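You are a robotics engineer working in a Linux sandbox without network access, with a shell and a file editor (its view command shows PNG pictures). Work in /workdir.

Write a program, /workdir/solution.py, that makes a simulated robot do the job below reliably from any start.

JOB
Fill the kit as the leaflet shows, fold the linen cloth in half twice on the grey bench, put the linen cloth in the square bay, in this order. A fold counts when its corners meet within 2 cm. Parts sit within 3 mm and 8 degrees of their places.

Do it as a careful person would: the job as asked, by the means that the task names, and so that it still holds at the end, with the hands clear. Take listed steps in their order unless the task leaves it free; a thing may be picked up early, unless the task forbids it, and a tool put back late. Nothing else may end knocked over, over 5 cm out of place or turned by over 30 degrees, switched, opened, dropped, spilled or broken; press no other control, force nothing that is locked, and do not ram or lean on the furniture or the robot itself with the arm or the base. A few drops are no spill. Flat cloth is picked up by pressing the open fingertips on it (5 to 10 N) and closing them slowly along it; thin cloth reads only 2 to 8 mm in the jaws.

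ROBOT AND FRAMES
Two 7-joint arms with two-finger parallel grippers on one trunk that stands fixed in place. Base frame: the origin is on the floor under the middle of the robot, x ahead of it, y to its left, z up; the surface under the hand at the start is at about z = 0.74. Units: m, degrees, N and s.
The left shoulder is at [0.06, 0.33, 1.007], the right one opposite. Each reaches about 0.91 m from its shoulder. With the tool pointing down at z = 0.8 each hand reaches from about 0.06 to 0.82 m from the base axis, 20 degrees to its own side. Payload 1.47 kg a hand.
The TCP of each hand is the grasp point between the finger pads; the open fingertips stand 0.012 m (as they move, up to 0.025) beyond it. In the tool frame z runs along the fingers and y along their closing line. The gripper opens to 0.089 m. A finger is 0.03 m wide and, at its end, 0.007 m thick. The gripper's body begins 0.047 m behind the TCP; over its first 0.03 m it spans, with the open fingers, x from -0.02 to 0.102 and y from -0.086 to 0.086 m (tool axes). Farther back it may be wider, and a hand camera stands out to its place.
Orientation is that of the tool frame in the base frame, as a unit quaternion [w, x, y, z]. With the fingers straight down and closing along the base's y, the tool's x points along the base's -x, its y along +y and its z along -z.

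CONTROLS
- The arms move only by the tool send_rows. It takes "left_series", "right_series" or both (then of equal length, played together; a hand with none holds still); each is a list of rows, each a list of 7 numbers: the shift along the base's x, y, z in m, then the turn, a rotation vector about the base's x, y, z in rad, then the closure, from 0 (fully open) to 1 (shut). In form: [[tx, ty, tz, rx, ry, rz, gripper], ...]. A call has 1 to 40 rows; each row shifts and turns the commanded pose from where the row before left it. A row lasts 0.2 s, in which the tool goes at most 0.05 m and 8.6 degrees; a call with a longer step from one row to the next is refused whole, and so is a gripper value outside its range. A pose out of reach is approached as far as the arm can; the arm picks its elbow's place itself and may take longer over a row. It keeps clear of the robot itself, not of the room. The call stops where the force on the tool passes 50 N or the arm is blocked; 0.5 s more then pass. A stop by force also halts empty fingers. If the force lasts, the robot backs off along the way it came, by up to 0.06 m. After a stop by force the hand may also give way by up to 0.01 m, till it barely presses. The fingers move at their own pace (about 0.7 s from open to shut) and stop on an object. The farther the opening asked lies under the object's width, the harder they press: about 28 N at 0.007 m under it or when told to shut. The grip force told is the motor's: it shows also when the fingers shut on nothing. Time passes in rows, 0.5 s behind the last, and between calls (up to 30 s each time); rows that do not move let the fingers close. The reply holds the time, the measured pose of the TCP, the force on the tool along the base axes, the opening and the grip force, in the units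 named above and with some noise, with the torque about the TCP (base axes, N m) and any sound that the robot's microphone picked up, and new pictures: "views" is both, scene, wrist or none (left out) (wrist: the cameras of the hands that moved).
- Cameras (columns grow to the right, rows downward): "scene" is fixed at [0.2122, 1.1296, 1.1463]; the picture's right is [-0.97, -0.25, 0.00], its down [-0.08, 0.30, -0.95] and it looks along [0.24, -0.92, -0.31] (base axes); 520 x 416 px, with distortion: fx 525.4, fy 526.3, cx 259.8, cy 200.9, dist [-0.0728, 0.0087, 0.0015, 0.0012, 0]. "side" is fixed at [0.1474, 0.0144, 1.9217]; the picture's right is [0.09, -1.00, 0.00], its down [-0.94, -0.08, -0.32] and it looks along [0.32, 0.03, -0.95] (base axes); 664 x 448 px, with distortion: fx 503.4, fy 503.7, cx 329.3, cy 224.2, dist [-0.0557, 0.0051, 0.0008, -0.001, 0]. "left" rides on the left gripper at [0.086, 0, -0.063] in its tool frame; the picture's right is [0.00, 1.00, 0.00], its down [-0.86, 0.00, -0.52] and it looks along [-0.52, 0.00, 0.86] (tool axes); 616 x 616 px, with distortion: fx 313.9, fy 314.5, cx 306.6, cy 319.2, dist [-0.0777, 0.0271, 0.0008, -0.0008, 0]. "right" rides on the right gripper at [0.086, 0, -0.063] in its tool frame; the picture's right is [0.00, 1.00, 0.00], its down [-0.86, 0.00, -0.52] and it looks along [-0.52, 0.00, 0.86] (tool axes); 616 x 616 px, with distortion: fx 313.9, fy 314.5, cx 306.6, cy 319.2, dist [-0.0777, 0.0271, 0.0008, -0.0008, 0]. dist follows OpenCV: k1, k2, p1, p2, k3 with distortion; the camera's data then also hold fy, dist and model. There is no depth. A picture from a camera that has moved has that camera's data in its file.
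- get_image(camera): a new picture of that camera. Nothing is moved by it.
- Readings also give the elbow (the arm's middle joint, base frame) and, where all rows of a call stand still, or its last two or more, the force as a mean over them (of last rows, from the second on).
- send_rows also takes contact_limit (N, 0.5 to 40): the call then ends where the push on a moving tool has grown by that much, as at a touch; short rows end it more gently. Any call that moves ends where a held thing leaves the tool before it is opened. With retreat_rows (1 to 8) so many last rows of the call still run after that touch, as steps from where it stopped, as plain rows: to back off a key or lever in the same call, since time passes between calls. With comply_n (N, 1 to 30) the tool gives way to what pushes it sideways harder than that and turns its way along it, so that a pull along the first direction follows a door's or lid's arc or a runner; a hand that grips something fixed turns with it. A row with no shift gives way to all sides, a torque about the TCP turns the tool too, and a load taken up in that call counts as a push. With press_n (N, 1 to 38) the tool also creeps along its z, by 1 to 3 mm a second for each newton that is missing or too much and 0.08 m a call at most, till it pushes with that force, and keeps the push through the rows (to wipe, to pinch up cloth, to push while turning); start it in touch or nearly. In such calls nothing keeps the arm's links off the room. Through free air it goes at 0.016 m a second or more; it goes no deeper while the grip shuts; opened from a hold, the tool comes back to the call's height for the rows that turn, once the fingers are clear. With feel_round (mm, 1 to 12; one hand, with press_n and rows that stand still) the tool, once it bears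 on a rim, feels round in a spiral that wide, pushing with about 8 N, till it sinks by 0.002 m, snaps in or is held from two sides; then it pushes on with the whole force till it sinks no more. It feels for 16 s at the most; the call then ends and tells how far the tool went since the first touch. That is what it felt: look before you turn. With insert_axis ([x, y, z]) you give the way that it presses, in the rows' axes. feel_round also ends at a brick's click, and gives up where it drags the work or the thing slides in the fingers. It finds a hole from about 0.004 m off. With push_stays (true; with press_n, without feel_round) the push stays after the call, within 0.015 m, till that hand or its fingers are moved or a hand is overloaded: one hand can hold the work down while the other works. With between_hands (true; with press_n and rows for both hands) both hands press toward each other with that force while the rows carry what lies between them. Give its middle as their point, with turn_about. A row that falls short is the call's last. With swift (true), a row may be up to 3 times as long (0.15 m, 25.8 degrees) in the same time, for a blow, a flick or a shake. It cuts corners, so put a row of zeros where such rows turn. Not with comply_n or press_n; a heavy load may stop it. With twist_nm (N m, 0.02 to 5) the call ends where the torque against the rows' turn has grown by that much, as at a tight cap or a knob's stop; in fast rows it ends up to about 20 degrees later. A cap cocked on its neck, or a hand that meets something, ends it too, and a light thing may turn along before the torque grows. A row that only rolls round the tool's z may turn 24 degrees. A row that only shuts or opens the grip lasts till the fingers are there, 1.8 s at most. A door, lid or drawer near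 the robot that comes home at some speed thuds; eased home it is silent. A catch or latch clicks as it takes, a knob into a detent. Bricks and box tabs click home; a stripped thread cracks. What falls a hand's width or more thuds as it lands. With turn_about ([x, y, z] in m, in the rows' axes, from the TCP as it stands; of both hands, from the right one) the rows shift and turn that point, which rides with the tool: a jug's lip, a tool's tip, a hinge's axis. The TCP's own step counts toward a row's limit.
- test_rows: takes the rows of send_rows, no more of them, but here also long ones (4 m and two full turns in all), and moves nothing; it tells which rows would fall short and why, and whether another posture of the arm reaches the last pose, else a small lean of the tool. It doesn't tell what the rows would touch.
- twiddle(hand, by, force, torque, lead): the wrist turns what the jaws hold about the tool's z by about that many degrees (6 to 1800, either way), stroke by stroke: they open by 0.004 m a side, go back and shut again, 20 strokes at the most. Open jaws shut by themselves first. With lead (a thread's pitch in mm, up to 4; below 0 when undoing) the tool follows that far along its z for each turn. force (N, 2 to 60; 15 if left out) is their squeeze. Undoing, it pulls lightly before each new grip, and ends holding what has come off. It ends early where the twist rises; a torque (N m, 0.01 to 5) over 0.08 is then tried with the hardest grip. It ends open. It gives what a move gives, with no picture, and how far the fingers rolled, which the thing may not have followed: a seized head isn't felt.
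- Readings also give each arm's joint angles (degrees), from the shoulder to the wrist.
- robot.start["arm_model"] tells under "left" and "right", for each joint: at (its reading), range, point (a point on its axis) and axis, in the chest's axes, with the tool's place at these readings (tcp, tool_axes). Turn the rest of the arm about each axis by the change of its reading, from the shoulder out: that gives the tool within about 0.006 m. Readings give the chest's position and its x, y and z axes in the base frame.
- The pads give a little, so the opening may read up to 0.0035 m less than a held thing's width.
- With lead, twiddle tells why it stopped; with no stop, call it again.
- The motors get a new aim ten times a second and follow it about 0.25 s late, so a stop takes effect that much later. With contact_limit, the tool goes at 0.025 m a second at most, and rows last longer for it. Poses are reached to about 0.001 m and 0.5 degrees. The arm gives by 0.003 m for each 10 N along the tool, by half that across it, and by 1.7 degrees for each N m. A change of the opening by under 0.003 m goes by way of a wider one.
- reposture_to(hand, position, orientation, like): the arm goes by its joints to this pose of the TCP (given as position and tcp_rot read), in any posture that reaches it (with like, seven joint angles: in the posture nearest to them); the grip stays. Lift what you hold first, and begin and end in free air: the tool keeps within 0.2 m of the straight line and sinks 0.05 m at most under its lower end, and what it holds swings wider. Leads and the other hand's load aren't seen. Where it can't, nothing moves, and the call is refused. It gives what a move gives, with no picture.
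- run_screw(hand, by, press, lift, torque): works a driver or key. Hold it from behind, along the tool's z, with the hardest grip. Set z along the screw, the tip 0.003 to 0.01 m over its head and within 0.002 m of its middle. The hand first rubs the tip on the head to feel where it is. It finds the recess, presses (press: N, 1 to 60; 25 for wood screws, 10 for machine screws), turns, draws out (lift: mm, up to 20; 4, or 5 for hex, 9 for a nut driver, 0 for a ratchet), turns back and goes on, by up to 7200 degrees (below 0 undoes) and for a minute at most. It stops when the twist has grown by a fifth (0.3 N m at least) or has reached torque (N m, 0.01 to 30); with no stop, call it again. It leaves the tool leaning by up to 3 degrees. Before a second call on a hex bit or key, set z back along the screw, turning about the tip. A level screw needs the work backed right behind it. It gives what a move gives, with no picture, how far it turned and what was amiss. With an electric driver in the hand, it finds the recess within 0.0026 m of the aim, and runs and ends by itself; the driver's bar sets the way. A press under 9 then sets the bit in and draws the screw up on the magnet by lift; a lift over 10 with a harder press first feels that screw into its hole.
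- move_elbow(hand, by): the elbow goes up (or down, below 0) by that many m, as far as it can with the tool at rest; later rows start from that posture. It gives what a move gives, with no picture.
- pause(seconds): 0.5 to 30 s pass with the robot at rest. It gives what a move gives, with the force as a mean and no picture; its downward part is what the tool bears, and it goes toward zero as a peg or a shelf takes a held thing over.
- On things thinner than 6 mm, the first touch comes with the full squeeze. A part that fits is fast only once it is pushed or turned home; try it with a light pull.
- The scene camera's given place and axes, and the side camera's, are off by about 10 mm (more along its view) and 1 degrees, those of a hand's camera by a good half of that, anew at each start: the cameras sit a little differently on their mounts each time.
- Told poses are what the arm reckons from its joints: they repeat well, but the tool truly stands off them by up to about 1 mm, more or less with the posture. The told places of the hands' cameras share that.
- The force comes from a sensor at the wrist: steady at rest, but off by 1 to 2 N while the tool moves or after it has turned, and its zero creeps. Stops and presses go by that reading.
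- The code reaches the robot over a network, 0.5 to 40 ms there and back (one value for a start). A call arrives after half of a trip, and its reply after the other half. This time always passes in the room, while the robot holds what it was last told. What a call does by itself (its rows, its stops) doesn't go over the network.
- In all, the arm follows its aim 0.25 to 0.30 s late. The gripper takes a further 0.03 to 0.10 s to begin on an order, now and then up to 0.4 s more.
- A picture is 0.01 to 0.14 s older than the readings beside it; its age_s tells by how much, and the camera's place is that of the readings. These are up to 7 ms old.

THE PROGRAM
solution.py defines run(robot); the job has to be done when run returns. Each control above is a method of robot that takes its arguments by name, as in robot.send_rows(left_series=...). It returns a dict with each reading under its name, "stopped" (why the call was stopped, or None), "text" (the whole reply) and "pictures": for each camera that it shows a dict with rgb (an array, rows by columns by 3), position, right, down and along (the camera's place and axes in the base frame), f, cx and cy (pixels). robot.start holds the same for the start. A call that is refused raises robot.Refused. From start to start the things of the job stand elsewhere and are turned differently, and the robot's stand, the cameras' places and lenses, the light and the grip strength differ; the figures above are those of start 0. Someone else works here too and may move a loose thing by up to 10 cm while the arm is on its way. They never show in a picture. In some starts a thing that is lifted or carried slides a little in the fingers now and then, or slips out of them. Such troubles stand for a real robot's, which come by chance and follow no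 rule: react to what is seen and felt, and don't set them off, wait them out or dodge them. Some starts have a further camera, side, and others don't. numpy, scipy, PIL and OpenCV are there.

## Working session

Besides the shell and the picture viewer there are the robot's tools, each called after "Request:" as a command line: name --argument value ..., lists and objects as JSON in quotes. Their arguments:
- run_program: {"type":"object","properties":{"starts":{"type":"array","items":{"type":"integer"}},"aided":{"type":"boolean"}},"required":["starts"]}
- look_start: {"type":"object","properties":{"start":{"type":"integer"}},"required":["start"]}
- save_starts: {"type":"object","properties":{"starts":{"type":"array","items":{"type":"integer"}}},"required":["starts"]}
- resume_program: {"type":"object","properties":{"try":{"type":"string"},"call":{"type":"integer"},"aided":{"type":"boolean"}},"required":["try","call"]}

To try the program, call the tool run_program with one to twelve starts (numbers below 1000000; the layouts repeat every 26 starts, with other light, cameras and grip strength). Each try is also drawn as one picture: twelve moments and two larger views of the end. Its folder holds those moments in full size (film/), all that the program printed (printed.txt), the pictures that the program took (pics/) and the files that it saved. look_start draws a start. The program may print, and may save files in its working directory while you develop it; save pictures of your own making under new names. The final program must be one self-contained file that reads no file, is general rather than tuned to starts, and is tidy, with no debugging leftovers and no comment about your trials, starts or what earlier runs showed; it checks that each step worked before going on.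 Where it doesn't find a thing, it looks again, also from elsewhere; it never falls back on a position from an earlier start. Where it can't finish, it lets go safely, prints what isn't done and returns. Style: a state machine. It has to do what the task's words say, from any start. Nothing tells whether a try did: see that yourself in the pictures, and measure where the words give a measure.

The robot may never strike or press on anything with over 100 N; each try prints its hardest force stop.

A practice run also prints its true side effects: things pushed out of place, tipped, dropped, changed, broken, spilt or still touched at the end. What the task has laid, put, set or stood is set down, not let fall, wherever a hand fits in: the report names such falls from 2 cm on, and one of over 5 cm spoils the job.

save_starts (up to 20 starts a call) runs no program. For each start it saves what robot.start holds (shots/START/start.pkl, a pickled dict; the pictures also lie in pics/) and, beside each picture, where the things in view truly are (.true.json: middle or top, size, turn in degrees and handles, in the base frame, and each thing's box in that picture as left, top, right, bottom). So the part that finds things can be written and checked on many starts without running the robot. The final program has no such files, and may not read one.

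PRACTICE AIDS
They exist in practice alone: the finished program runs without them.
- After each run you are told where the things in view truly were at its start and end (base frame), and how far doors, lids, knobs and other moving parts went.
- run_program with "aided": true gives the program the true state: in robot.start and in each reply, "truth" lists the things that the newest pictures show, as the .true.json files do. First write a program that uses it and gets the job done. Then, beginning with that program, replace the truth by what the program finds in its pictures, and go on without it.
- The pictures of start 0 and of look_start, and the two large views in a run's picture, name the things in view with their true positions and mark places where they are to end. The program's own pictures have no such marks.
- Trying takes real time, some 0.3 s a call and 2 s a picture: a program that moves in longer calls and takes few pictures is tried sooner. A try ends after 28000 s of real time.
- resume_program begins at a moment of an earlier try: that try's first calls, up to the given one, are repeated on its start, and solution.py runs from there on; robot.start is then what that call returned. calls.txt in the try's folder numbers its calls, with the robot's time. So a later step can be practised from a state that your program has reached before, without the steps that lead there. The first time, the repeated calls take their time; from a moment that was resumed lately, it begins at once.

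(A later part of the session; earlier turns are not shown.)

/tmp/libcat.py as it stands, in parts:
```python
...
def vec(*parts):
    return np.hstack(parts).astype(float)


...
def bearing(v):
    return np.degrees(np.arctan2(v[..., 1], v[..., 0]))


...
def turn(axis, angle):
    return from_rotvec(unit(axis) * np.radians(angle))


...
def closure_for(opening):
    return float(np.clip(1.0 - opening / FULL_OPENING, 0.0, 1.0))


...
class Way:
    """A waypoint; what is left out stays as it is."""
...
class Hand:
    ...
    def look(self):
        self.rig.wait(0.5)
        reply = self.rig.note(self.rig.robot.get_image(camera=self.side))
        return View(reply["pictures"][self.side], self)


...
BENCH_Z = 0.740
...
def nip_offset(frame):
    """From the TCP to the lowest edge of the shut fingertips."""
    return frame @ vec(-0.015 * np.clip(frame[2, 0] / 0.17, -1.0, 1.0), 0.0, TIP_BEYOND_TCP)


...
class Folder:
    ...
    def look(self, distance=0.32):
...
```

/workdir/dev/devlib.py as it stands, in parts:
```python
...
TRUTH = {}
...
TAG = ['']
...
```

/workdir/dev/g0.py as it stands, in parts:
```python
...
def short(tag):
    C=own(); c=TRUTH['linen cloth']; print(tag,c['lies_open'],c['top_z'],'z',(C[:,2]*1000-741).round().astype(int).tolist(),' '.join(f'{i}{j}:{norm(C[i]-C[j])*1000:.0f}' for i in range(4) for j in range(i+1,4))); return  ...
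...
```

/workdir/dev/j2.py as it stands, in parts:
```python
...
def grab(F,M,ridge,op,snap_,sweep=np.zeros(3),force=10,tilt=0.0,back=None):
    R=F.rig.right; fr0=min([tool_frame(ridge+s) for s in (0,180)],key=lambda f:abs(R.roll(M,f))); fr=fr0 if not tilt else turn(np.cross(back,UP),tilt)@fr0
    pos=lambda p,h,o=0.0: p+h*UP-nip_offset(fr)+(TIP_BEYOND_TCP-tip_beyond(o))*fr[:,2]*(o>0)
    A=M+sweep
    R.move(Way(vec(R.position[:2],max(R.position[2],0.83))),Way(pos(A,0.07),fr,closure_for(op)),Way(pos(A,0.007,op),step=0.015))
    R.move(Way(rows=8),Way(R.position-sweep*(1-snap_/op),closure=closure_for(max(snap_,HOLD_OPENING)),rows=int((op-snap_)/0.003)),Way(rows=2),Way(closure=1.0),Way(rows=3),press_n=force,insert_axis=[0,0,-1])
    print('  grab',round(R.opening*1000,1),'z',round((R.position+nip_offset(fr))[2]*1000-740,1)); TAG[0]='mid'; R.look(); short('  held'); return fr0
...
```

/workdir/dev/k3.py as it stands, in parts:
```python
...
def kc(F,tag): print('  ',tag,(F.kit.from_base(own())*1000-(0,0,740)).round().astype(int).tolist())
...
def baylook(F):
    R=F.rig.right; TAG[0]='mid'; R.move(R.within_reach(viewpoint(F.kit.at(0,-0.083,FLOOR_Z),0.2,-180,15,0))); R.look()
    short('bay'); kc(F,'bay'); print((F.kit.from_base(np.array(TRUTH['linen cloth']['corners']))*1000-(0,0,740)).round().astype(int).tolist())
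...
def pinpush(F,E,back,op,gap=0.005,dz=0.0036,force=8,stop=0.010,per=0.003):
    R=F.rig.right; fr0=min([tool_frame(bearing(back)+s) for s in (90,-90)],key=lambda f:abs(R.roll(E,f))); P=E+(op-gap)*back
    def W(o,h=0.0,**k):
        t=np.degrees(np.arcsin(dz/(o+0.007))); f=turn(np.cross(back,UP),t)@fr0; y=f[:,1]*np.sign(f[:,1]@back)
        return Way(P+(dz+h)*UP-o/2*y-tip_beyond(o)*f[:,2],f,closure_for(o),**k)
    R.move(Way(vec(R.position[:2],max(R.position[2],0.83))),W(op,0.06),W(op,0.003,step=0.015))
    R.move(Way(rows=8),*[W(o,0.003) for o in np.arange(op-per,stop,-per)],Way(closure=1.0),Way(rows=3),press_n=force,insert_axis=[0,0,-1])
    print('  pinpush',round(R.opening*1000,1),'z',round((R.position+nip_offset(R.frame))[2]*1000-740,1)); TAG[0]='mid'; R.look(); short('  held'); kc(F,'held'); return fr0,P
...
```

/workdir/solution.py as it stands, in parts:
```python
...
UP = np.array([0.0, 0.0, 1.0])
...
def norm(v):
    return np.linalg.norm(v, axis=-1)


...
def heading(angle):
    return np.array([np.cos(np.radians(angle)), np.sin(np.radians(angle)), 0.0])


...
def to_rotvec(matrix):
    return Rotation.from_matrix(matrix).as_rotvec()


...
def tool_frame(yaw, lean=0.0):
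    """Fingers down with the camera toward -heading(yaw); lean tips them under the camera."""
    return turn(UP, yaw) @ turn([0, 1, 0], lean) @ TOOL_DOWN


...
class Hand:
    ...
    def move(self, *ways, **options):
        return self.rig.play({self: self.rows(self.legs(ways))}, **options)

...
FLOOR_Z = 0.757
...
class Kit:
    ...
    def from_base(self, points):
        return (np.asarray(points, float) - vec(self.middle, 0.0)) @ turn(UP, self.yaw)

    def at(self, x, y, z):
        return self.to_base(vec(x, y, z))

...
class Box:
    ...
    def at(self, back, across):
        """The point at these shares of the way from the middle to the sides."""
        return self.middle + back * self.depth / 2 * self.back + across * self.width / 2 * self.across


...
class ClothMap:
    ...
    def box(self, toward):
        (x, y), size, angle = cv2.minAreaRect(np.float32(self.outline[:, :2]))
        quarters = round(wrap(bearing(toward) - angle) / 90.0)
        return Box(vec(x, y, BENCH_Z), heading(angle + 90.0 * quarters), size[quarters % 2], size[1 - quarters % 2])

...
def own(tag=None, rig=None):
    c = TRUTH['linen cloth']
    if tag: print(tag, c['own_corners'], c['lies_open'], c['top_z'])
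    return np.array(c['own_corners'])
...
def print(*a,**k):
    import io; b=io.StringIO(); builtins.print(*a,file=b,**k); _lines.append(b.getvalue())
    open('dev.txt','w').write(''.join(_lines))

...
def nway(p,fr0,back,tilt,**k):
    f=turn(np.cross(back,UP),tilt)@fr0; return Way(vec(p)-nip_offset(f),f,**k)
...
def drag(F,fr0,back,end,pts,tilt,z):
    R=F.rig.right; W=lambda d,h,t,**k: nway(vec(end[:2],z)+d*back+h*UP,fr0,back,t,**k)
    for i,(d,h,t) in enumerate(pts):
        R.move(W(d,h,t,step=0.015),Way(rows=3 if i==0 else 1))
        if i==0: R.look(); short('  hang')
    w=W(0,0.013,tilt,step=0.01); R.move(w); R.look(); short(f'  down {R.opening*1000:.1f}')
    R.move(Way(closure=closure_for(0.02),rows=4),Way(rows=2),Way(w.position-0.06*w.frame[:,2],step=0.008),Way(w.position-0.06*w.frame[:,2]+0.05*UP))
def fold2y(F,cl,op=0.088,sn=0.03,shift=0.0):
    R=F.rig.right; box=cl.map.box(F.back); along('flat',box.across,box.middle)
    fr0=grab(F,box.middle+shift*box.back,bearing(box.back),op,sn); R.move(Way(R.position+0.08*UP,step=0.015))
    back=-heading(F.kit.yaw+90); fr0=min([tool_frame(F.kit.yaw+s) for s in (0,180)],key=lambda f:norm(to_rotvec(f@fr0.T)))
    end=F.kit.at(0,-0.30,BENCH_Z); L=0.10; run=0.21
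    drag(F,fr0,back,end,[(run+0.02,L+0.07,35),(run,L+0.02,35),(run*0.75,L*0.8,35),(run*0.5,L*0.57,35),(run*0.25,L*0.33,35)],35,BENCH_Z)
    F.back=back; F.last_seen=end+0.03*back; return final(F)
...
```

View /workdir/v/a.png

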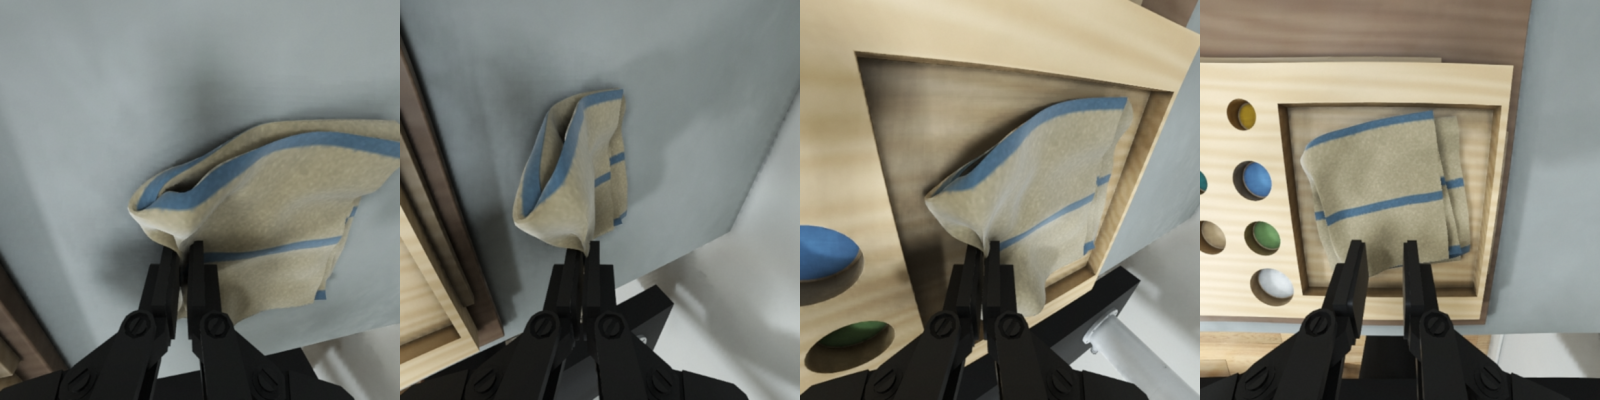

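```bash
cd /workdir && cat >> dev/k3.py <<'F'
def stow6(F,box,op,endy=-0.03,L=0.125,**k):
    R=F.rig.right; kc(F,'start'); C0=own(); print('stow6',op,k); E=box.at(-1,0)
    fr0,N=pinpush(F,E,box.back,op,**k); rel(F,C0,'held')
    if R.opening<0.001: return
    back=-heading(F.kit.yaw+90); fr0=min([tool_frame(F.kit.yaw+s) for s in (0,180)],key=lambda f:norm(to_rotvec(f@fr0.T)))
    R.move(nway(N+0.03*back+0.07*UP,fr0,back,10,step=0.012),nway(N+0.06*back+0.17*UP,fr0,back,10,step=0.015))
    end=F.kit.at(0,endy,FLOOR_Z)
    drag(F,fr0,back,end,[(0.165,0.155,25),(0.165,L,25),(0.12,L-0.01,30),(0.07,0.08,30),(0.03,0.04,30)],30,FLOOR_Z); baylook(F); rel(F,C0,'end')
def rel(F,C0,tag):
    d=F.kit.from_base(own())-F.kit.from_base(C0); print('   rel',tag,((d-d.mean(0))[:,1]*1000).round(),((d-d.mean(0))[:,0]*1000).round())
F
./ex 032_start0 'cl=fold2y(F,cl,0.085,0.055)' && sed -i 's/^def fold2y/def fold2y/' solution.py && cat runs/050_start0/calls.txt | sed -n '99,103p'
```

```text
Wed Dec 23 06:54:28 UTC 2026
99 212.2 s send_rows
100 213.2 s pause
101 213.2 s get_image
```

Request:
resume_program --try "050_start0" --call 101 --aided true

```text
start 0: the program ran to its end; ended at 272 s after 36 calls; force stops 0; side effects: none; picture: runs/069_start0/film.png
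truly, at the start (base frame, m): green gel jar middle [0.432, 0.355, 0.766], turned -100.0 degrees; blue gel jar middle [0.445, 0.298, 0.766], turned 0.0 degrees; pink gel jar middle [0.364, 0.533, 0.754], turned -78.0 degrees; purple gel jar middle [0.515, 0.377, 0.766], turned 95.0 degrees; beige gel jar middle [0.505, 0.295, 0.766], turned 107.0 degrees; ring mould middle [0.427, 0.523, 0.751], turned 147.0 degrees; mixing beaker middle [0.626, 0.405, 0.772], turned 27.0 degrees; gloss bottle middle [0.385, 0.438, 0.791], turned 125.0 degrees; yellow tint bottle middle [0.377, 0.35, 0.787], turned -49.0 degrees; red tint bottle middle [0.666, 0.339, 0.787], turned 37.0 degrees; small resin bottle middle [0.588, 0.497, 0.787], turned 167.0 degrees; linen cloth middle [0.571, -0.324, 0.76], its own corners [[0.644, -0.424, 0.741], [0.592, -0.345, 0.741], [0.525, -0.253, 0.741], [0.463, -0.361, 0.741]], 25% lying open; grey bench top [0.735, 0.205, 0.74], turned -90.0 degrees; square bay top [0.512, -0.006, 0.757], turned -90.0 degrees; class kit middle [0.512, 0.077, 0.762], turned -90.0 degrees; kit board middle [0.63, 0.175, 0.75], turned -90.0 degrees
truly, at the end (base frame, m): green gel jar middle [0.432, 0.355, 0.766], turned -100.0 degrees; blue gel jar middle [0.445, 0.298, 0.766], turned 0.0 degrees; pink gel jar middle [0.364, 0.533, 0.754], turned -78.0 degrees; purple gel jar middle [0.515, 0.377, 0.766], turned 95.0 degrees; beige gel jar middle [0.505, 0.295, 0.766], turned 107.0 degrees; ring mould middle [0.427, 0.523, 0.751], turned 147.0 degrees; mixing beaker middle [0.626, 0.405, 0.772], turned 27.0 degrees; gloss bottle middle [0.385, 0.438, 0.791], turned 125.0 degrees; yellow tint bottle middle [0.377, 0.35, 0.787], turned -49.0 degrees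; red tint bottle middle [0.666, 0.339, 0.787], turned 37.0 degrees; small resin bottle middle [0.588, 0.497, 0.787], turned 167.0 degrees; linen cloth middle [0.507, -0.257, 0.744], its own corners [[0.445, -0.323, 0.749], [0.446, -0.322, 0.75], [0.442, -0.315, 0.741], [0.453, -0.334, 0.741]], 27% lying open; grey bench top [0.735, 0.205, 0.74], turned -90.0 degrees; square bay top [0.512, -0.006, 0.757], turned -90.0 degrees; class kit middle [0.512, 0.077, 0.762], turned -90.0 degrees; kit board middle [0.63, 0.175, 0.75], turned -90.0 degrees
```

```bash
cd /workdir && H=0.12 ./cshow '069' mid,fold2 4; tail -12 runs/069_start0/calls.txt
```

```text
== 069_start0
fold1 0.5 0.754 z [2, 1, 2, 0] 01:8 02:268 03:271 12:275 13:278 23:4
   area 0.506 box 141x280 [8, 8, 6, 10]
   flat     [-133, -140, 135, 138] depth [65, 61, 64, 64] top 14
  grab 4.0 z 1.7
  held 0.36 0.781 z [3, 3, 2, 2] 01:2 02:202 03:209 12:201 13:209 23:9
  hang 0.1 0.939 z [67, 70, 65, 55] 01:6 02:23 03:16 12:29 13:21 23:19
  down 3.5 0.25 0.779 z [8, 9, 0, 0] 01:2 02:12 03:16 12:12 13:17 23:22
fold2 0.27 0.761 z [8, 9, 0, 0] 01:2 02:12 03:16 12:12 13:17 23:22
   area 0.268 box 150x141 [13, 10, 2, 15]
   final    [138, 137, 130, 150] depth [-65, -64, -67, -57] top 21
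126 256.1 s get_image
127 260.5 s send_rows
128 261.8 s send_rows
129 263.4 s reposture_to
130 264.4 s pause
131 264.4 s get_image
132 267.0 s send_rows
133 268.1 s pause
134 268.1 s get_image
135 270.7 s send_rows
136 271.8 s pause
137 271.8 s get_image
```

View /workdir/v/a.png

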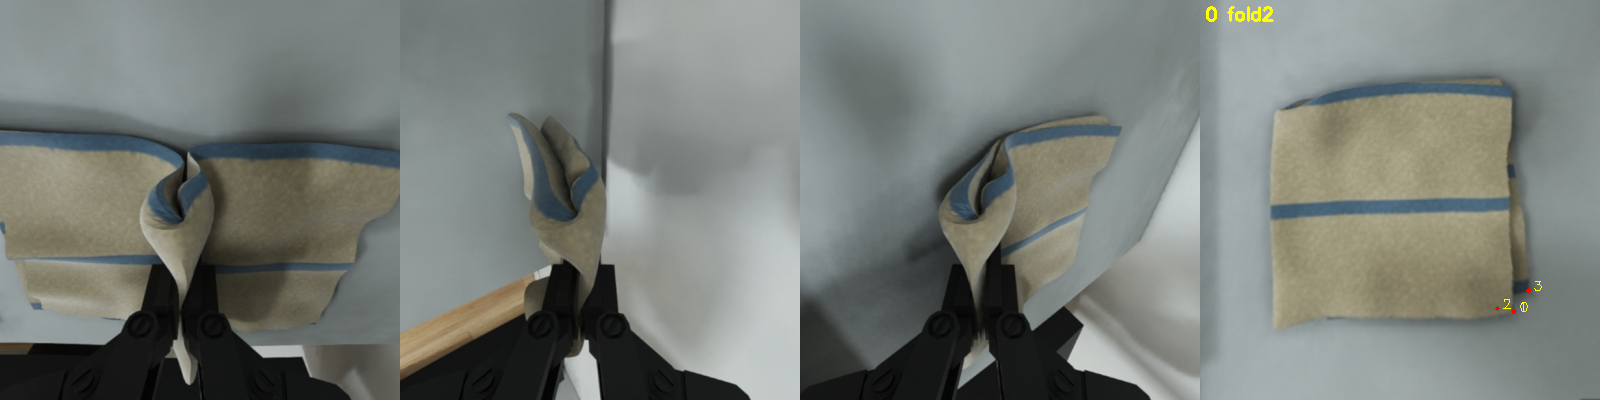

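```bash
cd /workdir && ./ex 032_start0 'cl=fold2y(F,cl,0.085,0.055,0.03)'
```

```text
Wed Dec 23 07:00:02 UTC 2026
```

Request:
resume_program --try "050_start0" --call 101 --aided true

```text
start 0: the program ran to its end; ended at 271 s after 36 calls; force stops 0; side effects: none; picture: runs/070_start0/film.png
truly, at the start (base frame, m): green gel jar middle [0.432, 0.355, 0.766], turned -100.0 degrees; blue gel jar middle [0.445, 0.298, 0.766], turned 0.0 degrees; pink gel jar middle [0.364, 0.533, 0.754], turned -78.0 degrees; purple gel jar middle [0.515, 0.377, 0.766], turned 95.0 degrees; beige gel jar middle [0.505, 0.295, 0.766], turned 107.0 degrees; ring mould middle [0.427, 0.523, 0.751], turned 147.0 degrees; mixing beaker middle [0.626, 0.405, 0.772], turned 27.0 degrees; gloss bottle middle [0.385, 0.438, 0.791], turned 125.0 degrees; yellow tint bottle middle [0.377, 0.35, 0.787], turned -49.0 degrees; red tint bottle middle [0.666, 0.339, 0.787], turned 37.0 degrees; small resin bottle middle [0.588, 0.497, 0.787], turned 167.0 degrees; linen cloth middle [0.571, -0.324, 0.76], its own corners [[0.644, -0.424, 0.741], [0.592, -0.345, 0.741], [0.525, -0.253, 0.741], [0.463, -0.361, 0.741]], 25% lying open; grey bench top [0.735, 0.205, 0.74], turned -90.0 degrees; square bay top [0.512, -0.006, 0.757], turned -90.0 degrees; class kit middle [0.512, 0.077, 0.762], turned -90.0 degrees; kit board middle [0.63, 0.175, 0.75], turned -90.0 degrees
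truly, at the end (base frame, m): green gel jar middle [0.432, 0.355, 0.766], turned -100.0 degrees; blue gel jar middle [0.445, 0.298, 0.766], turned 0.0 degrees; pink gel jar middle [0.364, 0.533, 0.754], turned -78.0 degrees; purple gel jar middle [0.515, 0.377, 0.766], turned 95.0 degrees; beige gel jar middle [0.505, 0.295, 0.766], turned 107.0 degrees; ring mould middle [0.427, 0.523, 0.751], turned 147.0 degrees; mixing beaker middle [0.626, 0.405, 0.772], turned 27.0 degrees; gloss bottle middle [0.385, 0.438, 0.791], turned 125.0 degrees; yellow tint bottle middle [0.377, 0.35, 0.787], turned -49.0 degrees; red tint bottle middle [0.666, 0.339, 0.787], turned 37.0 degrees; small resin bottle middle [0.588, 0.497, 0.787], turned 167.0 degrees; linen cloth middle [0.528, -0.257, 0.746], its own corners [[0.458, -0.32, 0.748], [0.459, -0.31, 0.749], [0.453, -0.298, 0.741], [0.469, -0.325, 0.741]], 25% lying open; grey bench top [0.735, 0.205, 0.74], turned -90.0 degrees; square bay top [0.512, -0.006, 0.757], turned -90.0 degrees; class kit middle [0.512, 0.077, 0.762], turned -90.0 degrees; kit board middle [0.63, 0.175, 0.75], turned -90.0 degrees
```

```bash
cd /workdir && ./qy 032_start0 'stow6(F,packet(F).map.box(F.back),0.06,dz=0.0033,stop=0.035)'
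```

```text
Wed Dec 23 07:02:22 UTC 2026
```

Request:
resume_program --try "069_start0" --call 128 --aided true

```text
start 0: the program ran to its end; ended at 305 s after 26 calls; force stops 0; side effects: none; picture: runs/071_start0/film.png
truly, at the start (base frame, m): green gel jar middle [0.432, 0.355, 0.766], turned -100.0 degrees; blue gel jar middle [0.445, 0.298, 0.766], turned 0.0 degrees; pink gel jar middle [0.364, 0.533, 0.754], turned -78.0 degrees; purple gel jar middle [0.515, 0.377, 0.766], turned 95.0 degrees; beige gel jar middle [0.505, 0.295, 0.766], turned 107.0 degrees; ring mould middle [0.427, 0.523, 0.751], turned 147.0 degrees; mixing beaker middle [0.626, 0.405, 0.772], turned 27.0 degrees; gloss bottle middle [0.385, 0.438, 0.791], turned 125.0 degrees; yellow tint bottle middle [0.377, 0.35, 0.787], turned -49.0 degrees; red tint bottle middle [0.666, 0.339, 0.787], turned 37.0 degrees; small resin bottle middle [0.588, 0.497, 0.787], turned 167.0 degrees; linen cloth middle [0.571, -0.324, 0.76], its own corners [[0.644, -0.424, 0.741], [0.592, -0.345, 0.741], [0.525, -0.253, 0.741], [0.463, -0.361, 0.741]], 25% lying open; grey bench top [0.735, 0.205, 0.74], turned -90.0 degrees; square bay top [0.512, -0.006, 0.757], turned -90.0 degrees; class kit middle [0.512, 0.077, 0.762], turned -90.0 degrees; kit board middle [0.63, 0.175, 0.75], turned -90.0 degrees
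truly, at the end (base frame, m): green gel jar middle [0.432, 0.355, 0.766], turned -100.0 degrees; blue gel jar middle [0.445, 0.298, 0.766], turned 0.0 degrees; pink gel jar middle [0.364, 0.533, 0.754], turned -78.0 degrees; purple gel jar middle [0.515, 0.377, 0.766], turned 95.0 degrees; beige gel jar middle [0.505, 0.295, 0.766], turned 107.0 degrees; ring mould middle [0.427, 0.523, 0.751], turned 147.0 degrees; mixing beaker middle [0.626, 0.405, 0.772], turned 27.0 degrees; gloss bottle middle [0.385, 0.438, 0.791], turned 125.0 degrees; yellow tint bottle middle [0.377, 0.35, 0.787], turned -49.0 degrees; red tint bottle middle [0.666, 0.339, 0.787], turned 37.0 degrees; small resin bottle middle [0.588, 0.497, 0.787], turned 167.0 degrees; linen cloth middle [0.515, 0.011, 0.762], its own corners [[0.464, -0.061, 0.769], [0.457, -0.041, 0.768], [0.466, -0.073, 0.758], [0.46, -0.063, 0.759]], 24% lying open; grey bench top [0.735, 0.205, 0.74], turned -90.0 degrees; square bay top [0.512, -0.006, 0.757], turned -90.0 degrees; class kit middle [0.512, 0.077, 0.762], turned -90.0 degrees; kit board middle [0.63, 0.175, 0.75], turned -90.0 degrees
```

```bash
cd /workdir && H=0.12 ./cshow '07[01]' mid,fold2 5
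```

```text
== 070_start0
fold1 0.5 0.754 z [2, 1, 2, 0] 01:8 02:268 03:271 12:275 13:278 23:4
   area 0.507 box 142x279 [8, 9, 4, 11]
   flat     [-133, -140, 135, 138] depth [65, 61, 65, 65] top 14
  grab 5.5 z 4.8
  held 0.38 0.782 z [4, 6, 1, 1] 01:8 02:189 03:202 12:182 13:195 23:14
  hang 0.11 0.933 z [67, 80, 72, 60] 01:14 02:26 03:15 12:31 13:26 23:19
  down 2.7 0.23 0.778 z [8, 9, 0, 0] 01:10 02:23 03:14 12:16 13:20 23:31
fold2 0.25 0.769 z [7, 8, 0, 0] 01:10 02:24 03:14 12:16 13:20 23:31
   area 0.255 box 140x144 [7, 6, 9, 11]
   final    [136, 126, 115, 141] depth [-65, -65, -72, -54] top 29
== 071_start0
fold2 0.27 0.761 z [8, 9, 0, 0] 01:2 02:12 03:16 12:12 13:17 23:22
   area 0.269 box 151x141 [13, 11, 1, 15]
   start [[-67, -401, 9], [-66, -400, 10], [-70, -393, 1], [-59, -412, 1]]
stow6 0.06 {'dz': 0.0033, 'stop': 0.035}
  pinpush 3.5 z 3.8
  held 0.21 0.776 z [10, 9, 0, 0] 01:13 02:14 03:18 12:12 13:28 23:24
   held [[-61, -397, 11], [-61, -384, 10], [-67, -389, 1], [-53, -409, 1]]
   rel held [-3.  9. -3. -4.] [ 1.  0. -2.  1.]
  hang 0.1 0.937 z [64, 89, 38, 54] 01:27 02:44 03:25 12:65 13:44 23:21
  down 3.2 0.22 0.795 z [30, 28, 17, 20] 01:22 02:20 03:11 12:38 13:26 23:13
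  ! 304.5 ['right hand out of reach, approached as far as the arm can: row 15 (row 15: the arm would meet the other arm; short by 0.021 m and 0.0 degrees)']
TROUBLE a pose was out of reach
```

View /workdir/v/a.png

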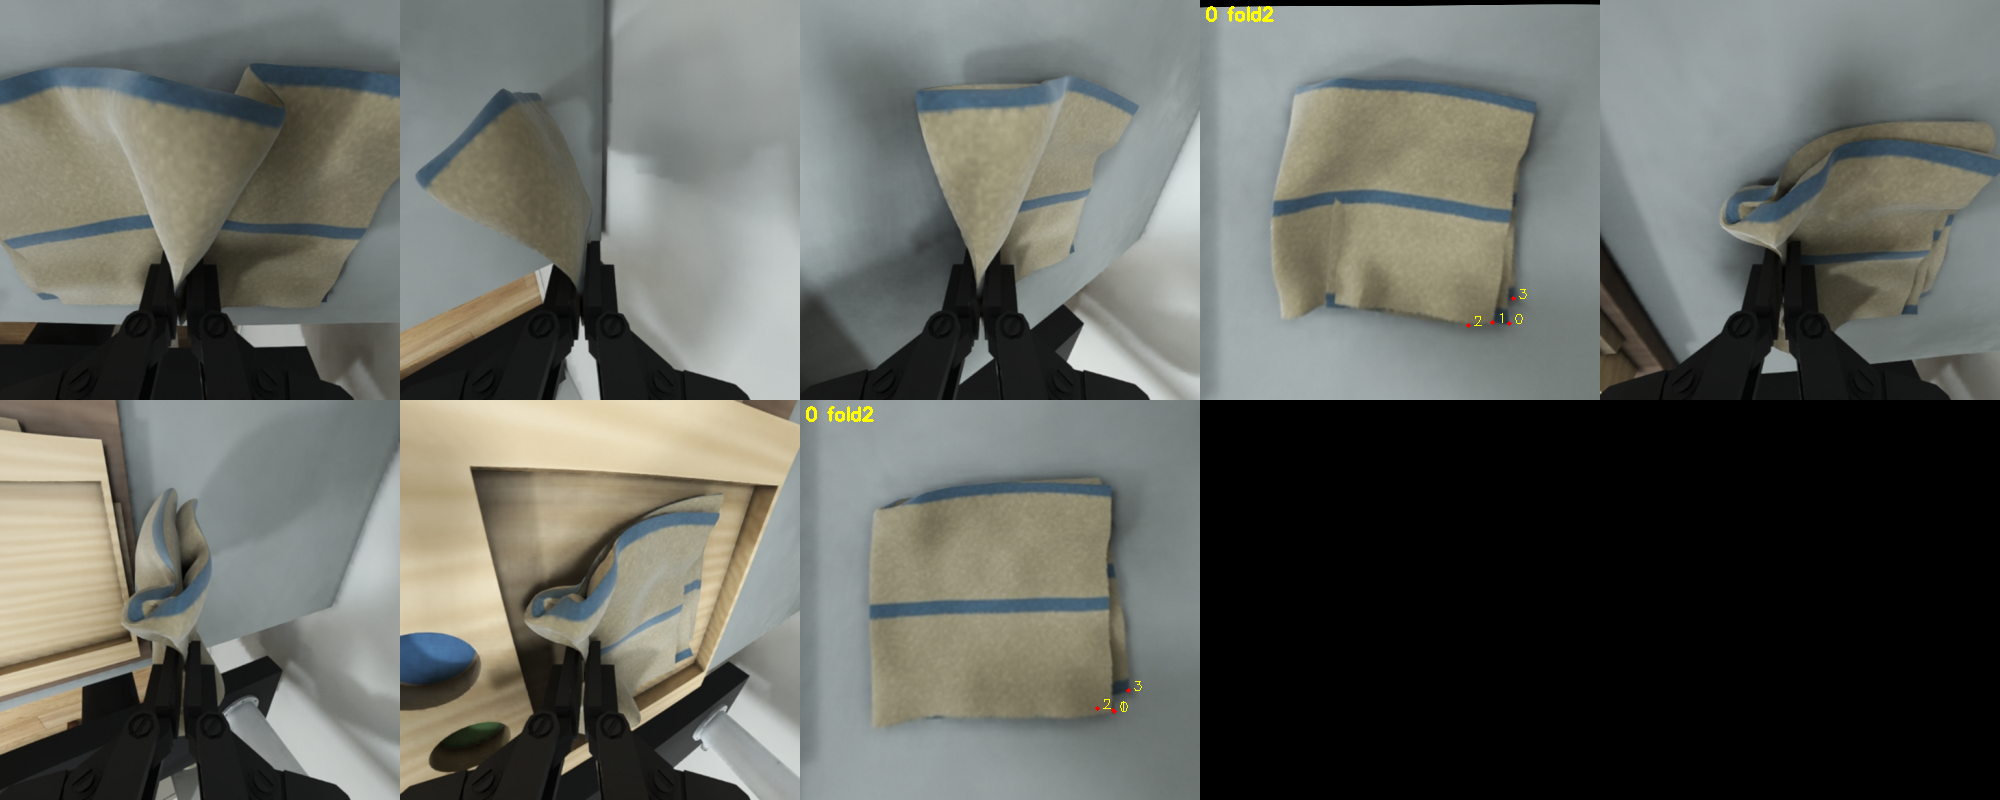

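```bash
cd /workdir && cat >> dev/k3.py <<'F'
def baylook(F):
    R=F.rig.right; TAG[0]='mid'; R.move(Way(vec(F.kit.at(0,-0.083,0)[:2],0.89),closure=0.0)); R.look()
    short('bay'); kc(F,'bay'); print((F.kit.from_base(np.array(TRUTH['linen cloth']['corners']))*1000-(0,0,740)).round().astype(int).tolist())
def stow4(F,box,ridge,op,sn,force=9,high=0.13,press=5,extra=0.0,b=0.0):
    R=F.rig.right; M=box.at(b,0); print('stow4',ridge,op,sn,force,high,b); TAG[0]='mid'; kc(F,'start'); C0=own()
    fr=grab(F,M,bearing(box.back)+ridge,op,sn,force=force); rel(F,C0,'held')
    end=F.kit.at(0,-0.083,FLOOR_Z)+M-box.middle
    W=lambda p,**k: Way(p-nip_offset(fr),fr,**k)
    R.move(W(M+high*UP,step=0.015),W(vec(end[:2],BENCH_Z+high),step=0.02),Way(rows=4)); R.look(); short(f'  hang {R.opening*1000:.1f}')
    R.move(W(end+0.006*UP,step=0.008)); R.look(); short('  down'); rel(F,C0,'down')
    R.move(Way(rows=8),Way(closure=closure_for(0.014)),Way(closure=closure_for(op+extra),rows=int(op/0.003)),press_n=press,insert_axis=[0,0,-1]); R.look(); short('  open')
    R.move(Way(R.position+0.08*UP,step=0.02)); baylook(F); rel(F,C0,'end')
F
./qy 032_start0 'stow4(F,tpacket(F),0,0.085,0.055,10)'
```

```text
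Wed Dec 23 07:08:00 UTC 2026
```

Request:
resume_program --try "069_start0" --call 137 --aided true

```text
start 0: the program ran to its end; ended at 310 s after 17 calls; force stops 0; side effects: none; picture: runs/072_start0/film.png
truly, at the start (base frame, m): green gel jar middle [0.432, 0.355, 0.766], turned -100.0 degrees; blue gel jar middle [0.445, 0.298, 0.766], turned 0.0 degrees; pink gel jar middle [0.364, 0.533, 0.754], turned -78.0 degrees; purple gel jar middle [0.515, 0.377, 0.766], turned 95.0 degrees; beige gel jar middle [0.505, 0.295, 0.766], turned 107.0 degrees; ring mould middle [0.427, 0.523, 0.751], turned 147.0 degrees; mixing beaker middle [0.626, 0.405, 0.772], turned 27.0 degrees; gloss bottle middle [0.385, 0.438, 0.791], turned 125.0 degrees; yellow tint bottle middle [0.377, 0.35, 0.787], turned -49.0 degrees; red tint bottle middle [0.666, 0.339, 0.787], turned 37.0 degrees; small resin bottle middle [0.588, 0.497, 0.787], turned 167.0 degrees; linen cloth middle [0.571, -0.324, 0.76], its own corners [[0.644, -0.424, 0.741], [0.592, -0.345, 0.741], [0.525, -0.253, 0.741], [0.463, -0.361, 0.741]], 25% lying open; grey bench top [0.735, 0.205, 0.74], turned -90.0 degrees; square bay top [0.512, -0.006, 0.757], turned -90.0 degrees; class kit middle [0.512, 0.077, 0.762], turned -90.0 degrees; kit board middle [0.63, 0.175, 0.75], turned -90.0 degrees
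truly, at the end (base frame, m): green gel jar middle [0.432, 0.355, 0.766], turned -100.0 degrees; blue gel jar middle [0.445, 0.298, 0.766], turned 0.0 degrees; pink gel jar middle [0.364, 0.533, 0.754], turned -78.0 degrees; purple gel jar middle [0.515, 0.377, 0.766], turned 95.0 degrees; beige gel jar middle [0.505, 0.295, 0.766], turned 107.0 degrees; ring mould middle [0.427, 0.523, 0.751], turned 147.0 degrees; mixing beaker middle [0.626, 0.405, 0.772], turned 27.0 degrees; gloss bottle middle [0.385, 0.438, 0.791], turned 125.0 degrees; yellow tint bottle middle [0.377, 0.35, 0.787], turned -49.0 degrees; red tint bottle middle [0.666, 0.339, 0.787], turned 37.0 degrees; small resin bottle middle [0.588, 0.497, 0.787], turned 167.0 degrees; linen cloth middle [0.517, -0.005, 0.765], its own corners [[0.465, -0.073, 0.763], [0.456, -0.068, 0.763], [0.466, -0.063, 0.758], [0.485, -0.082, 0.758]], 23% lying open; grey bench top [0.735, 0.205, 0.74], turned -90.0 degrees; square bay top [0.512, -0.006, 0.757], turned -90.0 degrees; class kit middle [0.512, 0.077, 0.762], turned -90.0 degrees; kit board middle [0.63, 0.175, 0.75], turned -90.0 degrees
```

```bash
cd /workdir && H=0.12 ./cshow '072' mid,fold2 5
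```

```text
== 072_start0
stow4 0 0.085 0.055 10 0.13 0.0
   start [[-67, -401, 9], [-66, -400, 10], [-70, -393, 1], [-59, -412, 1]]
  grab 4.0 z 2.7
  held 0.16 0.778 z [8, 9, 0, 4] 01:5 02:9 03:18 12:9 13:21 23:22
   rel held [-1.  4. -4.  1.] [-3. -3.  1.  5.]
  hang 3.5 0.12 0.9 z [107, 112, 97, 120] 01:6 02:14 03:17 12:17 13:16 23:28
  down 0.14 0.797 z [25, 27, 17, 24] 01:7 02:9 03:22 12:12 13:27 23:22
   rel down [ 0.  6. -6. -1.] [-4. -5.  3.  7.]
  open 0.22 0.786 z [23, 23, 17, 17] 01:11 02:12 03:22 12:13 13:33 23:27
bay 0.23 0.787 z [22, 22, 17, 17] 01:10 02:11 03:22 12:12 13:33 23:27
   bay [[-47, -151, 23], [-56, -146, 23], [-46, -141, 18], [-27, -160, 18]]
[[-56, -146, 23], [57, -145, 21], [64, -26, 33], [-56, -9, 26]]
   rel end [-2.  2.  0.  0.] [ -1. -11.   3.  10.]
```

View /workdir/v/a.png

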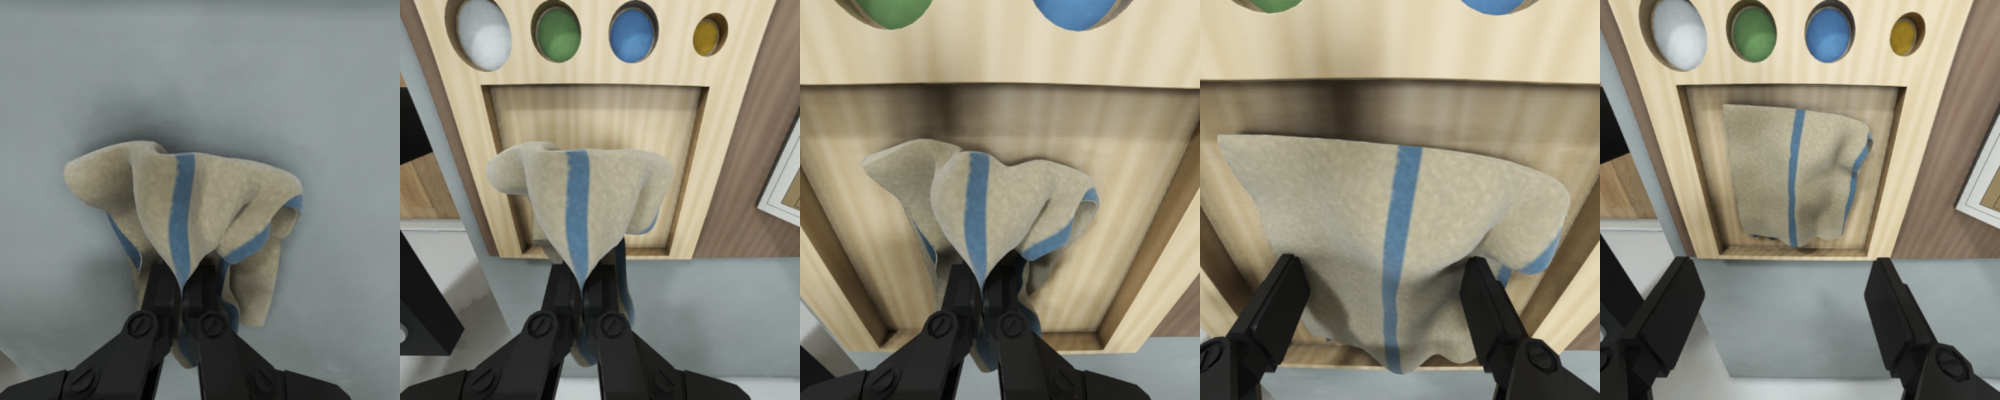

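```bash
cd /workdir && for r in 056 057 058 060 061 062; do echo == $r; cut -c1-170 runs/${r}_start0/dev.txt | grep -v "^   area"; done; sed -n 60,135p dev/i0.py | grep -A1 "^def" | cut -c1-200
```

```text
== 056
fold1 0.5 0.754 z [2, 1, 2, 0] 01:8 02:268 03:271 12:275 13:278 23:4
  plan 0.06 0.0 0.016 0.006 cost 0.0 back -180 n6 end [-0.04 -0.34] [((0, 0, 0), (0, 0, 0))]
   flat     [-133, -140, 135, 138] depth [65, 61, 65, 65] top 14
   gather 15.5 [-114, -118, 112, 122] depth [64, 61, 63, 64] top 27
   squeeze 2.5 [-112, -113, 112, 127] depth [66, 64, 67, 64] top 30
  hang [120. 121. 115. 145.] depth [-52. -48. -62. -37.] 2.5
fold2 0.29 0.76 z [0, -1, 1, 0] 01:5 02:7 03:35 12:12 13:34 23:40
   final    [139, 138, 138, 169] depth [65, 60, 72, 47] top 20
== 057
fold1 0.5 0.754 z [2, 1, 2, 0] 01:8 02:268 03:271 12:275 13:278 23:4
  plan 0.06 0.0 0.024 None cost 0.0 back -180 n6 end [-0.04 -0.34] [((0, 0, 0), (0, 0, 0))]
   flat     [-133, -140, 135, 138] depth [65, 61, 65, 65] top 14
   gather 22.7 [-115, -121, 116, 121] depth [63, 61, 63, 64] top 26
   squeeze 4.7 [-113, -116, 109, 121] depth [62, 59, 61, 64] top 29
  hang [119. 121. 116. 144.] depth [-56. -50. -57. -28.] 2.5
fold2 0.28 0.762 z [0, 0, 2, 0] 01:5 02:5 03:44 12:5 13:40 23:40
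   final    [136, 137, 140, 169] depth [75, 70, 73, 46] top 22
== 058
fold1 0.5 0.754 z [2, 1, 2, 0] 01:8 02:268 03:271 12:275 13:278 23:4
  plan 0.085 0.0 0.03 None cost 0.0 back -180 n6 end [-0.05 -0.34] [((0, 0, 0), (0, 0, 0))]
   flat     [-132, -139, 136, 139] depth [65, 61, 64, 64] top 14
   gather 29.3 [-104, -111, 109, 113] depth [62, 59, 60, 62] top 38
   squeeze 2.7 [-98, -98, 100, 111] depth [63, 60, 58, 61] top 40
  hang [105. 109.  99. 112.] depth [-53. -45. -64. -56.] 2.7
fold2 0.26 0.77 z [0, 0, 3, 4] 01:6 02:6 03:17 12:11 13:17 23:13
   final    [138, 138, 142, 154] depth [66, 60, 70, 65] top 30
== 060
test 0.088 0.03 16 0.0 {} c0-c1 -7 c3-c2 3
  grab 76.7 z -38.2
  held 0.34 0.785 z [3, 1, 2, 1] 01:7 02:185 03:190 12:191 13:196 23:5
  ! 299.8 ['stopped in row 5 (right hand): the held thing left the tool; the commanded pose is now the measured one']
TROUBLE stopped in row 5 (right hand): the held thing left the tool; the commanded pose is now the measured one
== 061
test 0.088 0.055 10 0.0 {} c0-c1 -7 c3-c2 3
  grab 3.5 z 1.2
  held 0.36 0.782 z [3, 2, 1, 1] 01:3 02:201 03:207 12:202 13:208 23:6
  hang [103. 105. 107. 118.] depth [63. 60. 53. 46.] side [ -8. -13.  28.   4.] 3.5
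== 062
test 0.088 0.03 10 -0.022 {} c0-c1 -7 c3-c2 3
  grab 3.2 z 1.3
  held 0.36 0.782 z [3, 2, 2, 1] 01:6 02:205 03:211 12:210 13:216 23:6
  hang [100. 105. 106. 120.] depth [71. 65. 81. 71.] side [-33. -32.  17.   4.] 3.2
def straddle(F,box,s,lean,outside,op=0.04,force=8,edge=1,lift=0.04):
    R=F.rig.right; out=edge*box.back
--
def plough(F,E,out,op=0.04,gap=0.006,tilt=4.0,force=8,lean=0.0):
    """E edge point; inner finger stays"""
--
def slide(F,P,d,force=3,op=0.0):
    R=F.rig.right; fr=min([tool_frame(bearing(d)+s) for s in (90,-90)],key=lambda f:abs(R.roll(P,f))); pos=P-nip_offset(fr)
--
def final(F,tag='fold2'):
    cl=flook(F,tag,distance=0.22); b=cl.map.box(F.back); along('final',b.back,b.at(-1,0)); return cl
def stepwise(F,cl,op,shift,force=8,steps=8,lift=True):
    R=F.rig.right; box=cl.map.box(F.back); fr=min([tool_frame(bearing(box.back)+s) for s in (0,180)],key=lambda f:abs(R.roll(box.middle,f)))
--
def twostage(F,cl,op,shift,mid=0.018,up=0.008,force=8,lean=0,lay=True,only=None):
    global ATTITUDES
```

```bash
cd /workdir && cat >> dev/k3.py <<'F'
def breathe(F,back,op=0.035):
    R=F.rig.right; R.closure=1.0; p,f=R.position-0.005*UP,R.frame; y=f[:,1]*np.sign(f[:,1]@back); C0=own(); kc(F,'start')
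    R.move(Way(p),Way(p+op/2*y,closure=closure_for(op),rows=6),Way(rows=5)); TAG[0]='mid'; R.look(); short('  free')
    R.move(Way(p,closure=closure_for(0.006),rows=6),Way(closure=1.0),Way(rows=2)); R.look(); short(f'  again {R.opening*1000:.1f}'); return C0
def stowA(F,endy=-0.045):
    R=F.rig.right; back=-heading(F.kit.yaw+90); C0=breathe(F,back); N=R.position+nip_offset(R.frame)
    fr0=turn(np.cross(back,UP),-35)@R.frame; end=F.kit.at(0,endy,FLOOR_Z); D=(N-end)@back
    drag(F,fr0,back,end,[(D-0.04,0.04,30),(D-0.10,0.065,30),(0.10,0.06,30),(0.03,0.035,30)],30,FLOOR_Z); baylook(F); rel(F,C0,'end')
def stowB(F,endx=-0.04,L=0.10):
    R=F.rig.right; back=-heading(F.kit.yaw+90); C0=breathe(F,back); N=R.position+nip_offset(R.frame)
    fr0=turn(np.cross(back,UP),-35)@R.frame
    R.move(nway(N+0.02*back+0.06*UP,fr0,back,20,step=0.012),nway(N+0.06*back+0.19*UP,fr0,back,0,step=0.015))
    fr0=turn(UP,90)@fr0; back=heading(F.kit.yaw); end=F.kit.at(endx,-0.083,FLOOR_Z)
    drag(F,fr0,back,end,[(0.175,L+0.07,20),(0.175,L+0.02,25),(0.13,L,30),(0.08,0.07,35),(0.035,0.04,35)],35,FLOOR_Z); baylook(F)
F
./qy 032_start0 'stowA(F)'
```

```text
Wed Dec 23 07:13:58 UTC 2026
```

Request:
resume_program --try "069_start0" --call 126 --aided true

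```text
start 0: the program ran to its end; ended at 279 s after 16 calls; force stops 0; side effects: none; picture: runs/073_start0/film.png
truly, at the start (base frame, m): green gel jar middle [0.432, 0.355, 0.766], turned -100.0 degrees; blue gel jar middle [0.445, 0.298, 0.766], turned 0.0 degrees; pink gel jar middle [0.364, 0.533, 0.754], turned -78.0 degrees; purple gel jar middle [0.515, 0.377, 0.766], turned 95.0 degrees; beige gel jar middle [0.505, 0.295, 0.766], turned 107.0 degrees; ring mould middle [0.427, 0.523, 0.751], turned 147.0 degrees; mixing beaker middle [0.626, 0.405, 0.772], turned 27.0 degrees; gloss bottle middle [0.385, 0.438, 0.791], turned 125.0 degrees; yellow tint bottle middle [0.377, 0.35, 0.787], turned -49.0 degrees; red tint bottle middle [0.666, 0.339, 0.787], turned 37.0 degrees; small resin bottle middle [0.588, 0.497, 0.787], turned 167.0 degrees; linen cloth middle [0.571, -0.324, 0.76], its own corners [[0.644, -0.424, 0.741], [0.592, -0.345, 0.741], [0.525, -0.253, 0.741], [0.463, -0.361, 0.741]], 25% lying open; grey bench top [0.735, 0.205, 0.74], turned -90.0 degrees; square bay top [0.512, -0.006, 0.757], turned -90.0 degrees; class kit middle [0.512, 0.077, 0.762], turned -90.0 degrees; kit board middle [0.63, 0.175, 0.75], turned -90.0 degrees
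truly, at the end (base frame, m): green gel jar middle [0.432, 0.355, 0.766], turned -100.0 degrees; blue gel jar middle [0.445, 0.298, 0.766], turned 0.0 degrees; pink gel jar middle [0.364, 0.533, 0.754], turned -78.0 degrees; purple gel jar middle [0.515, 0.377, 0.766], turned 95.0 degrees; beige gel jar middle [0.505, 0.295, 0.766], turned 107.0 degrees; ring mould middle [0.427, 0.523, 0.751], turned 147.0 degrees; mixing beaker middle [0.626, 0.405, 0.772], turned 27.0 degrees; gloss bottle middle [0.385, 0.438, 0.791], turned 125.0 degrees; yellow tint bottle middle [0.377, 0.35, 0.787], turned -49.0 degrees; red tint bottle middle [0.666, 0.339, 0.787], turned 37.0 degrees; small resin bottle middle [0.588, 0.497, 0.787], turned 167.0 degrees; linen cloth middle [0.508, 0.002, 0.76], its own corners [[0.445, -0.064, 0.766], [0.445, -0.06, 0.767], [0.443, -0.057, 0.758], [0.453, -0.073, 0.758]], 26% lying open; grey bench top [0.735, 0.205, 0.74], turned -90.0 degrees; square bay top [0.512, -0.006, 0.757], turned -90.0 degrees; class kit middle [0.512, 0.077, 0.762], turned -90.0 degrees; kit board middle [0.63, 0.175, 0.75], turned -90.0 degrees
```

```bash
cd /workdir && ./qy 032_start0 'stowB(F)'
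```

```text
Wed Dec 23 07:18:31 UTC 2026
```

Request:
resume_program --try "069_start0" --call 126 --aided true

```text
start 0: the program ran to its end; ended at 290 s after 21 calls; force stops 0; side effects: none; picture: runs/074_start0/film.png
truly, at the start (base frame, m): green gel jar middle [0.432, 0.355, 0.766], turned -100.0 degrees; blue gel jar middle [0.445, 0.298, 0.766], turned 0.0 degrees; pink gel jar middle [0.364, 0.533, 0.754], turned -78.0 degrees; purple gel jar middle [0.515, 0.377, 0.766], turned 95.0 degrees; beige gel jar middle [0.505, 0.295, 0.766], turned 107.0 degrees; ring mould middle [0.427, 0.523, 0.751], turned 147.0 degrees; mixing beaker middle [0.626, 0.405, 0.772], turned 27.0 degrees; gloss bottle middle [0.385, 0.438, 0.791], turned 125.0 degrees; yellow tint bottle middle [0.377, 0.35, 0.787], turned -49.0 degrees; red tint bottle middle [0.666, 0.339, 0.787], turned 37.0 degrees; small resin bottle middle [0.588, 0.497, 0.787], turned 167.0 degrees; linen cloth middle [0.571, -0.324, 0.76], its own corners [[0.644, -0.424, 0.741], [0.592, -0.345, 0.741], [0.525, -0.253, 0.741], [0.463, -0.361, 0.741]], 25% lying open; grey bench top [0.735, 0.205, 0.74], turned -90.0 degrees; square bay top [0.512, -0.006, 0.757], turned -90.0 degrees; class kit middle [0.512, 0.077, 0.762], turned -90.0 degrees; kit board middle [0.63, 0.175, 0.75], turned -90.0 degrees
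truly, at the end (base frame, m): green gel jar middle [0.432, 0.355, 0.766], turned -100.0 degrees; blue gel jar middle [0.445, 0.298, 0.766], turned 0.0 degrees; pink gel jar middle [0.364, 0.533, 0.754], turned -78.0 degrees; purple gel jar middle [0.515, 0.377, 0.766], turned 95.0 degrees; beige gel jar middle [0.505, 0.295, 0.766], turned 107.0 degrees; ring mould middle [0.427, 0.523, 0.751], turned 147.0 degrees; mixing beaker middle [0.626, 0.405, 0.772], turned 27.0 degrees; gloss bottle middle [0.385, 0.438, 0.791], turned 125.0 degrees; yellow tint bottle middle [0.377, 0.35, 0.787], turned -49.0 degrees; red tint bottle middle [0.666, 0.339, 0.787], turned 37.0 degrees; small resin bottle middle [0.588, 0.497, 0.787], turned 167.0 degrees; linen cloth middle [0.504, -0.01, 0.761], its own corners [[0.571, -0.071, 0.767], [0.566, -0.071, 0.768], [0.561, -0.077, 0.758], [0.578, -0.066, 0.758]], 26% lying open; grey bench top [0.735, 0.205, 0.74], turned -90.0 degrees; square bay top [0.512, -0.006, 0.757], turned -90.0 degrees; class kit middle [0.512, 0.077, 0.762], turned -90.0 degrees; kit board middle [0.63, 0.175, 0.75], turned -90.0 degrees
```

```bash
cd /workdir && H=0.12 ./cshow '07[34]' mid 5
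```

```text
== 073_start0
   start [[-67, -401, 9], [-66, -400, 10], [-70, -393, 1], [-59, -412, 1]]
  free 0.25 0.776 z [7, 8, 0, 0] 01:2 02:12 03:16 12:13 13:15 23:23
  again 4.0 0.25 0.776 z [8, 9, 0, 0] 01:2 02:12 03:15 12:12 13:17 23:22
  hang 0.19 0.831 z [4, 5, 0, 0] 01:2 02:11 03:14 12:11 13:14 23:23
  down 2.7 0.23 0.804 z [24, 25, 17, 17] 01:3 02:10 03:14 12:9 13:16 23:19
  ! 278.7 ['right hand out of reach, approached as far as the arm can: row 15 (row 15: the arm would meet the other arm; short by 0.024 m and 0.0 degrees)']
TROUBLE a pose was out of reach
== 074_start0
   start [[-67, -401, 9], [-66, -400, 10], [-70, -393, 1], [-59, -412, 1]]
  free 0.25 0.776 z [7, 8, 0, 0] 01:2 02:12 03:15 12:12 13:15 23:22
  again 4.0 0.25 0.776 z [8, 9, 0, 0] 01:3 02:12 03:16 12:12 13:17 23:22
  hang 0.08 0.964 z [83, 90, 87, 76] 01:9 02:25 03:10 12:31 13:19 23:23
  down 2.7 0.24 0.802 z [26, 27, 17, 17] 01:5 02:15 03:12 12:13 13:16 23:20
bay 0.26 0.779 z [26, 27, 17, 17] 01:5 02:15 03:12 12:13 13:16 23:20
   bay [[59, -149, 27], [54, -149, 28], [49, -155, 18], [66, -144, 18]]
[[-76, -30, 30], [-81, -153, 30], [66, -144, 18], [55, -19, 35]]
```

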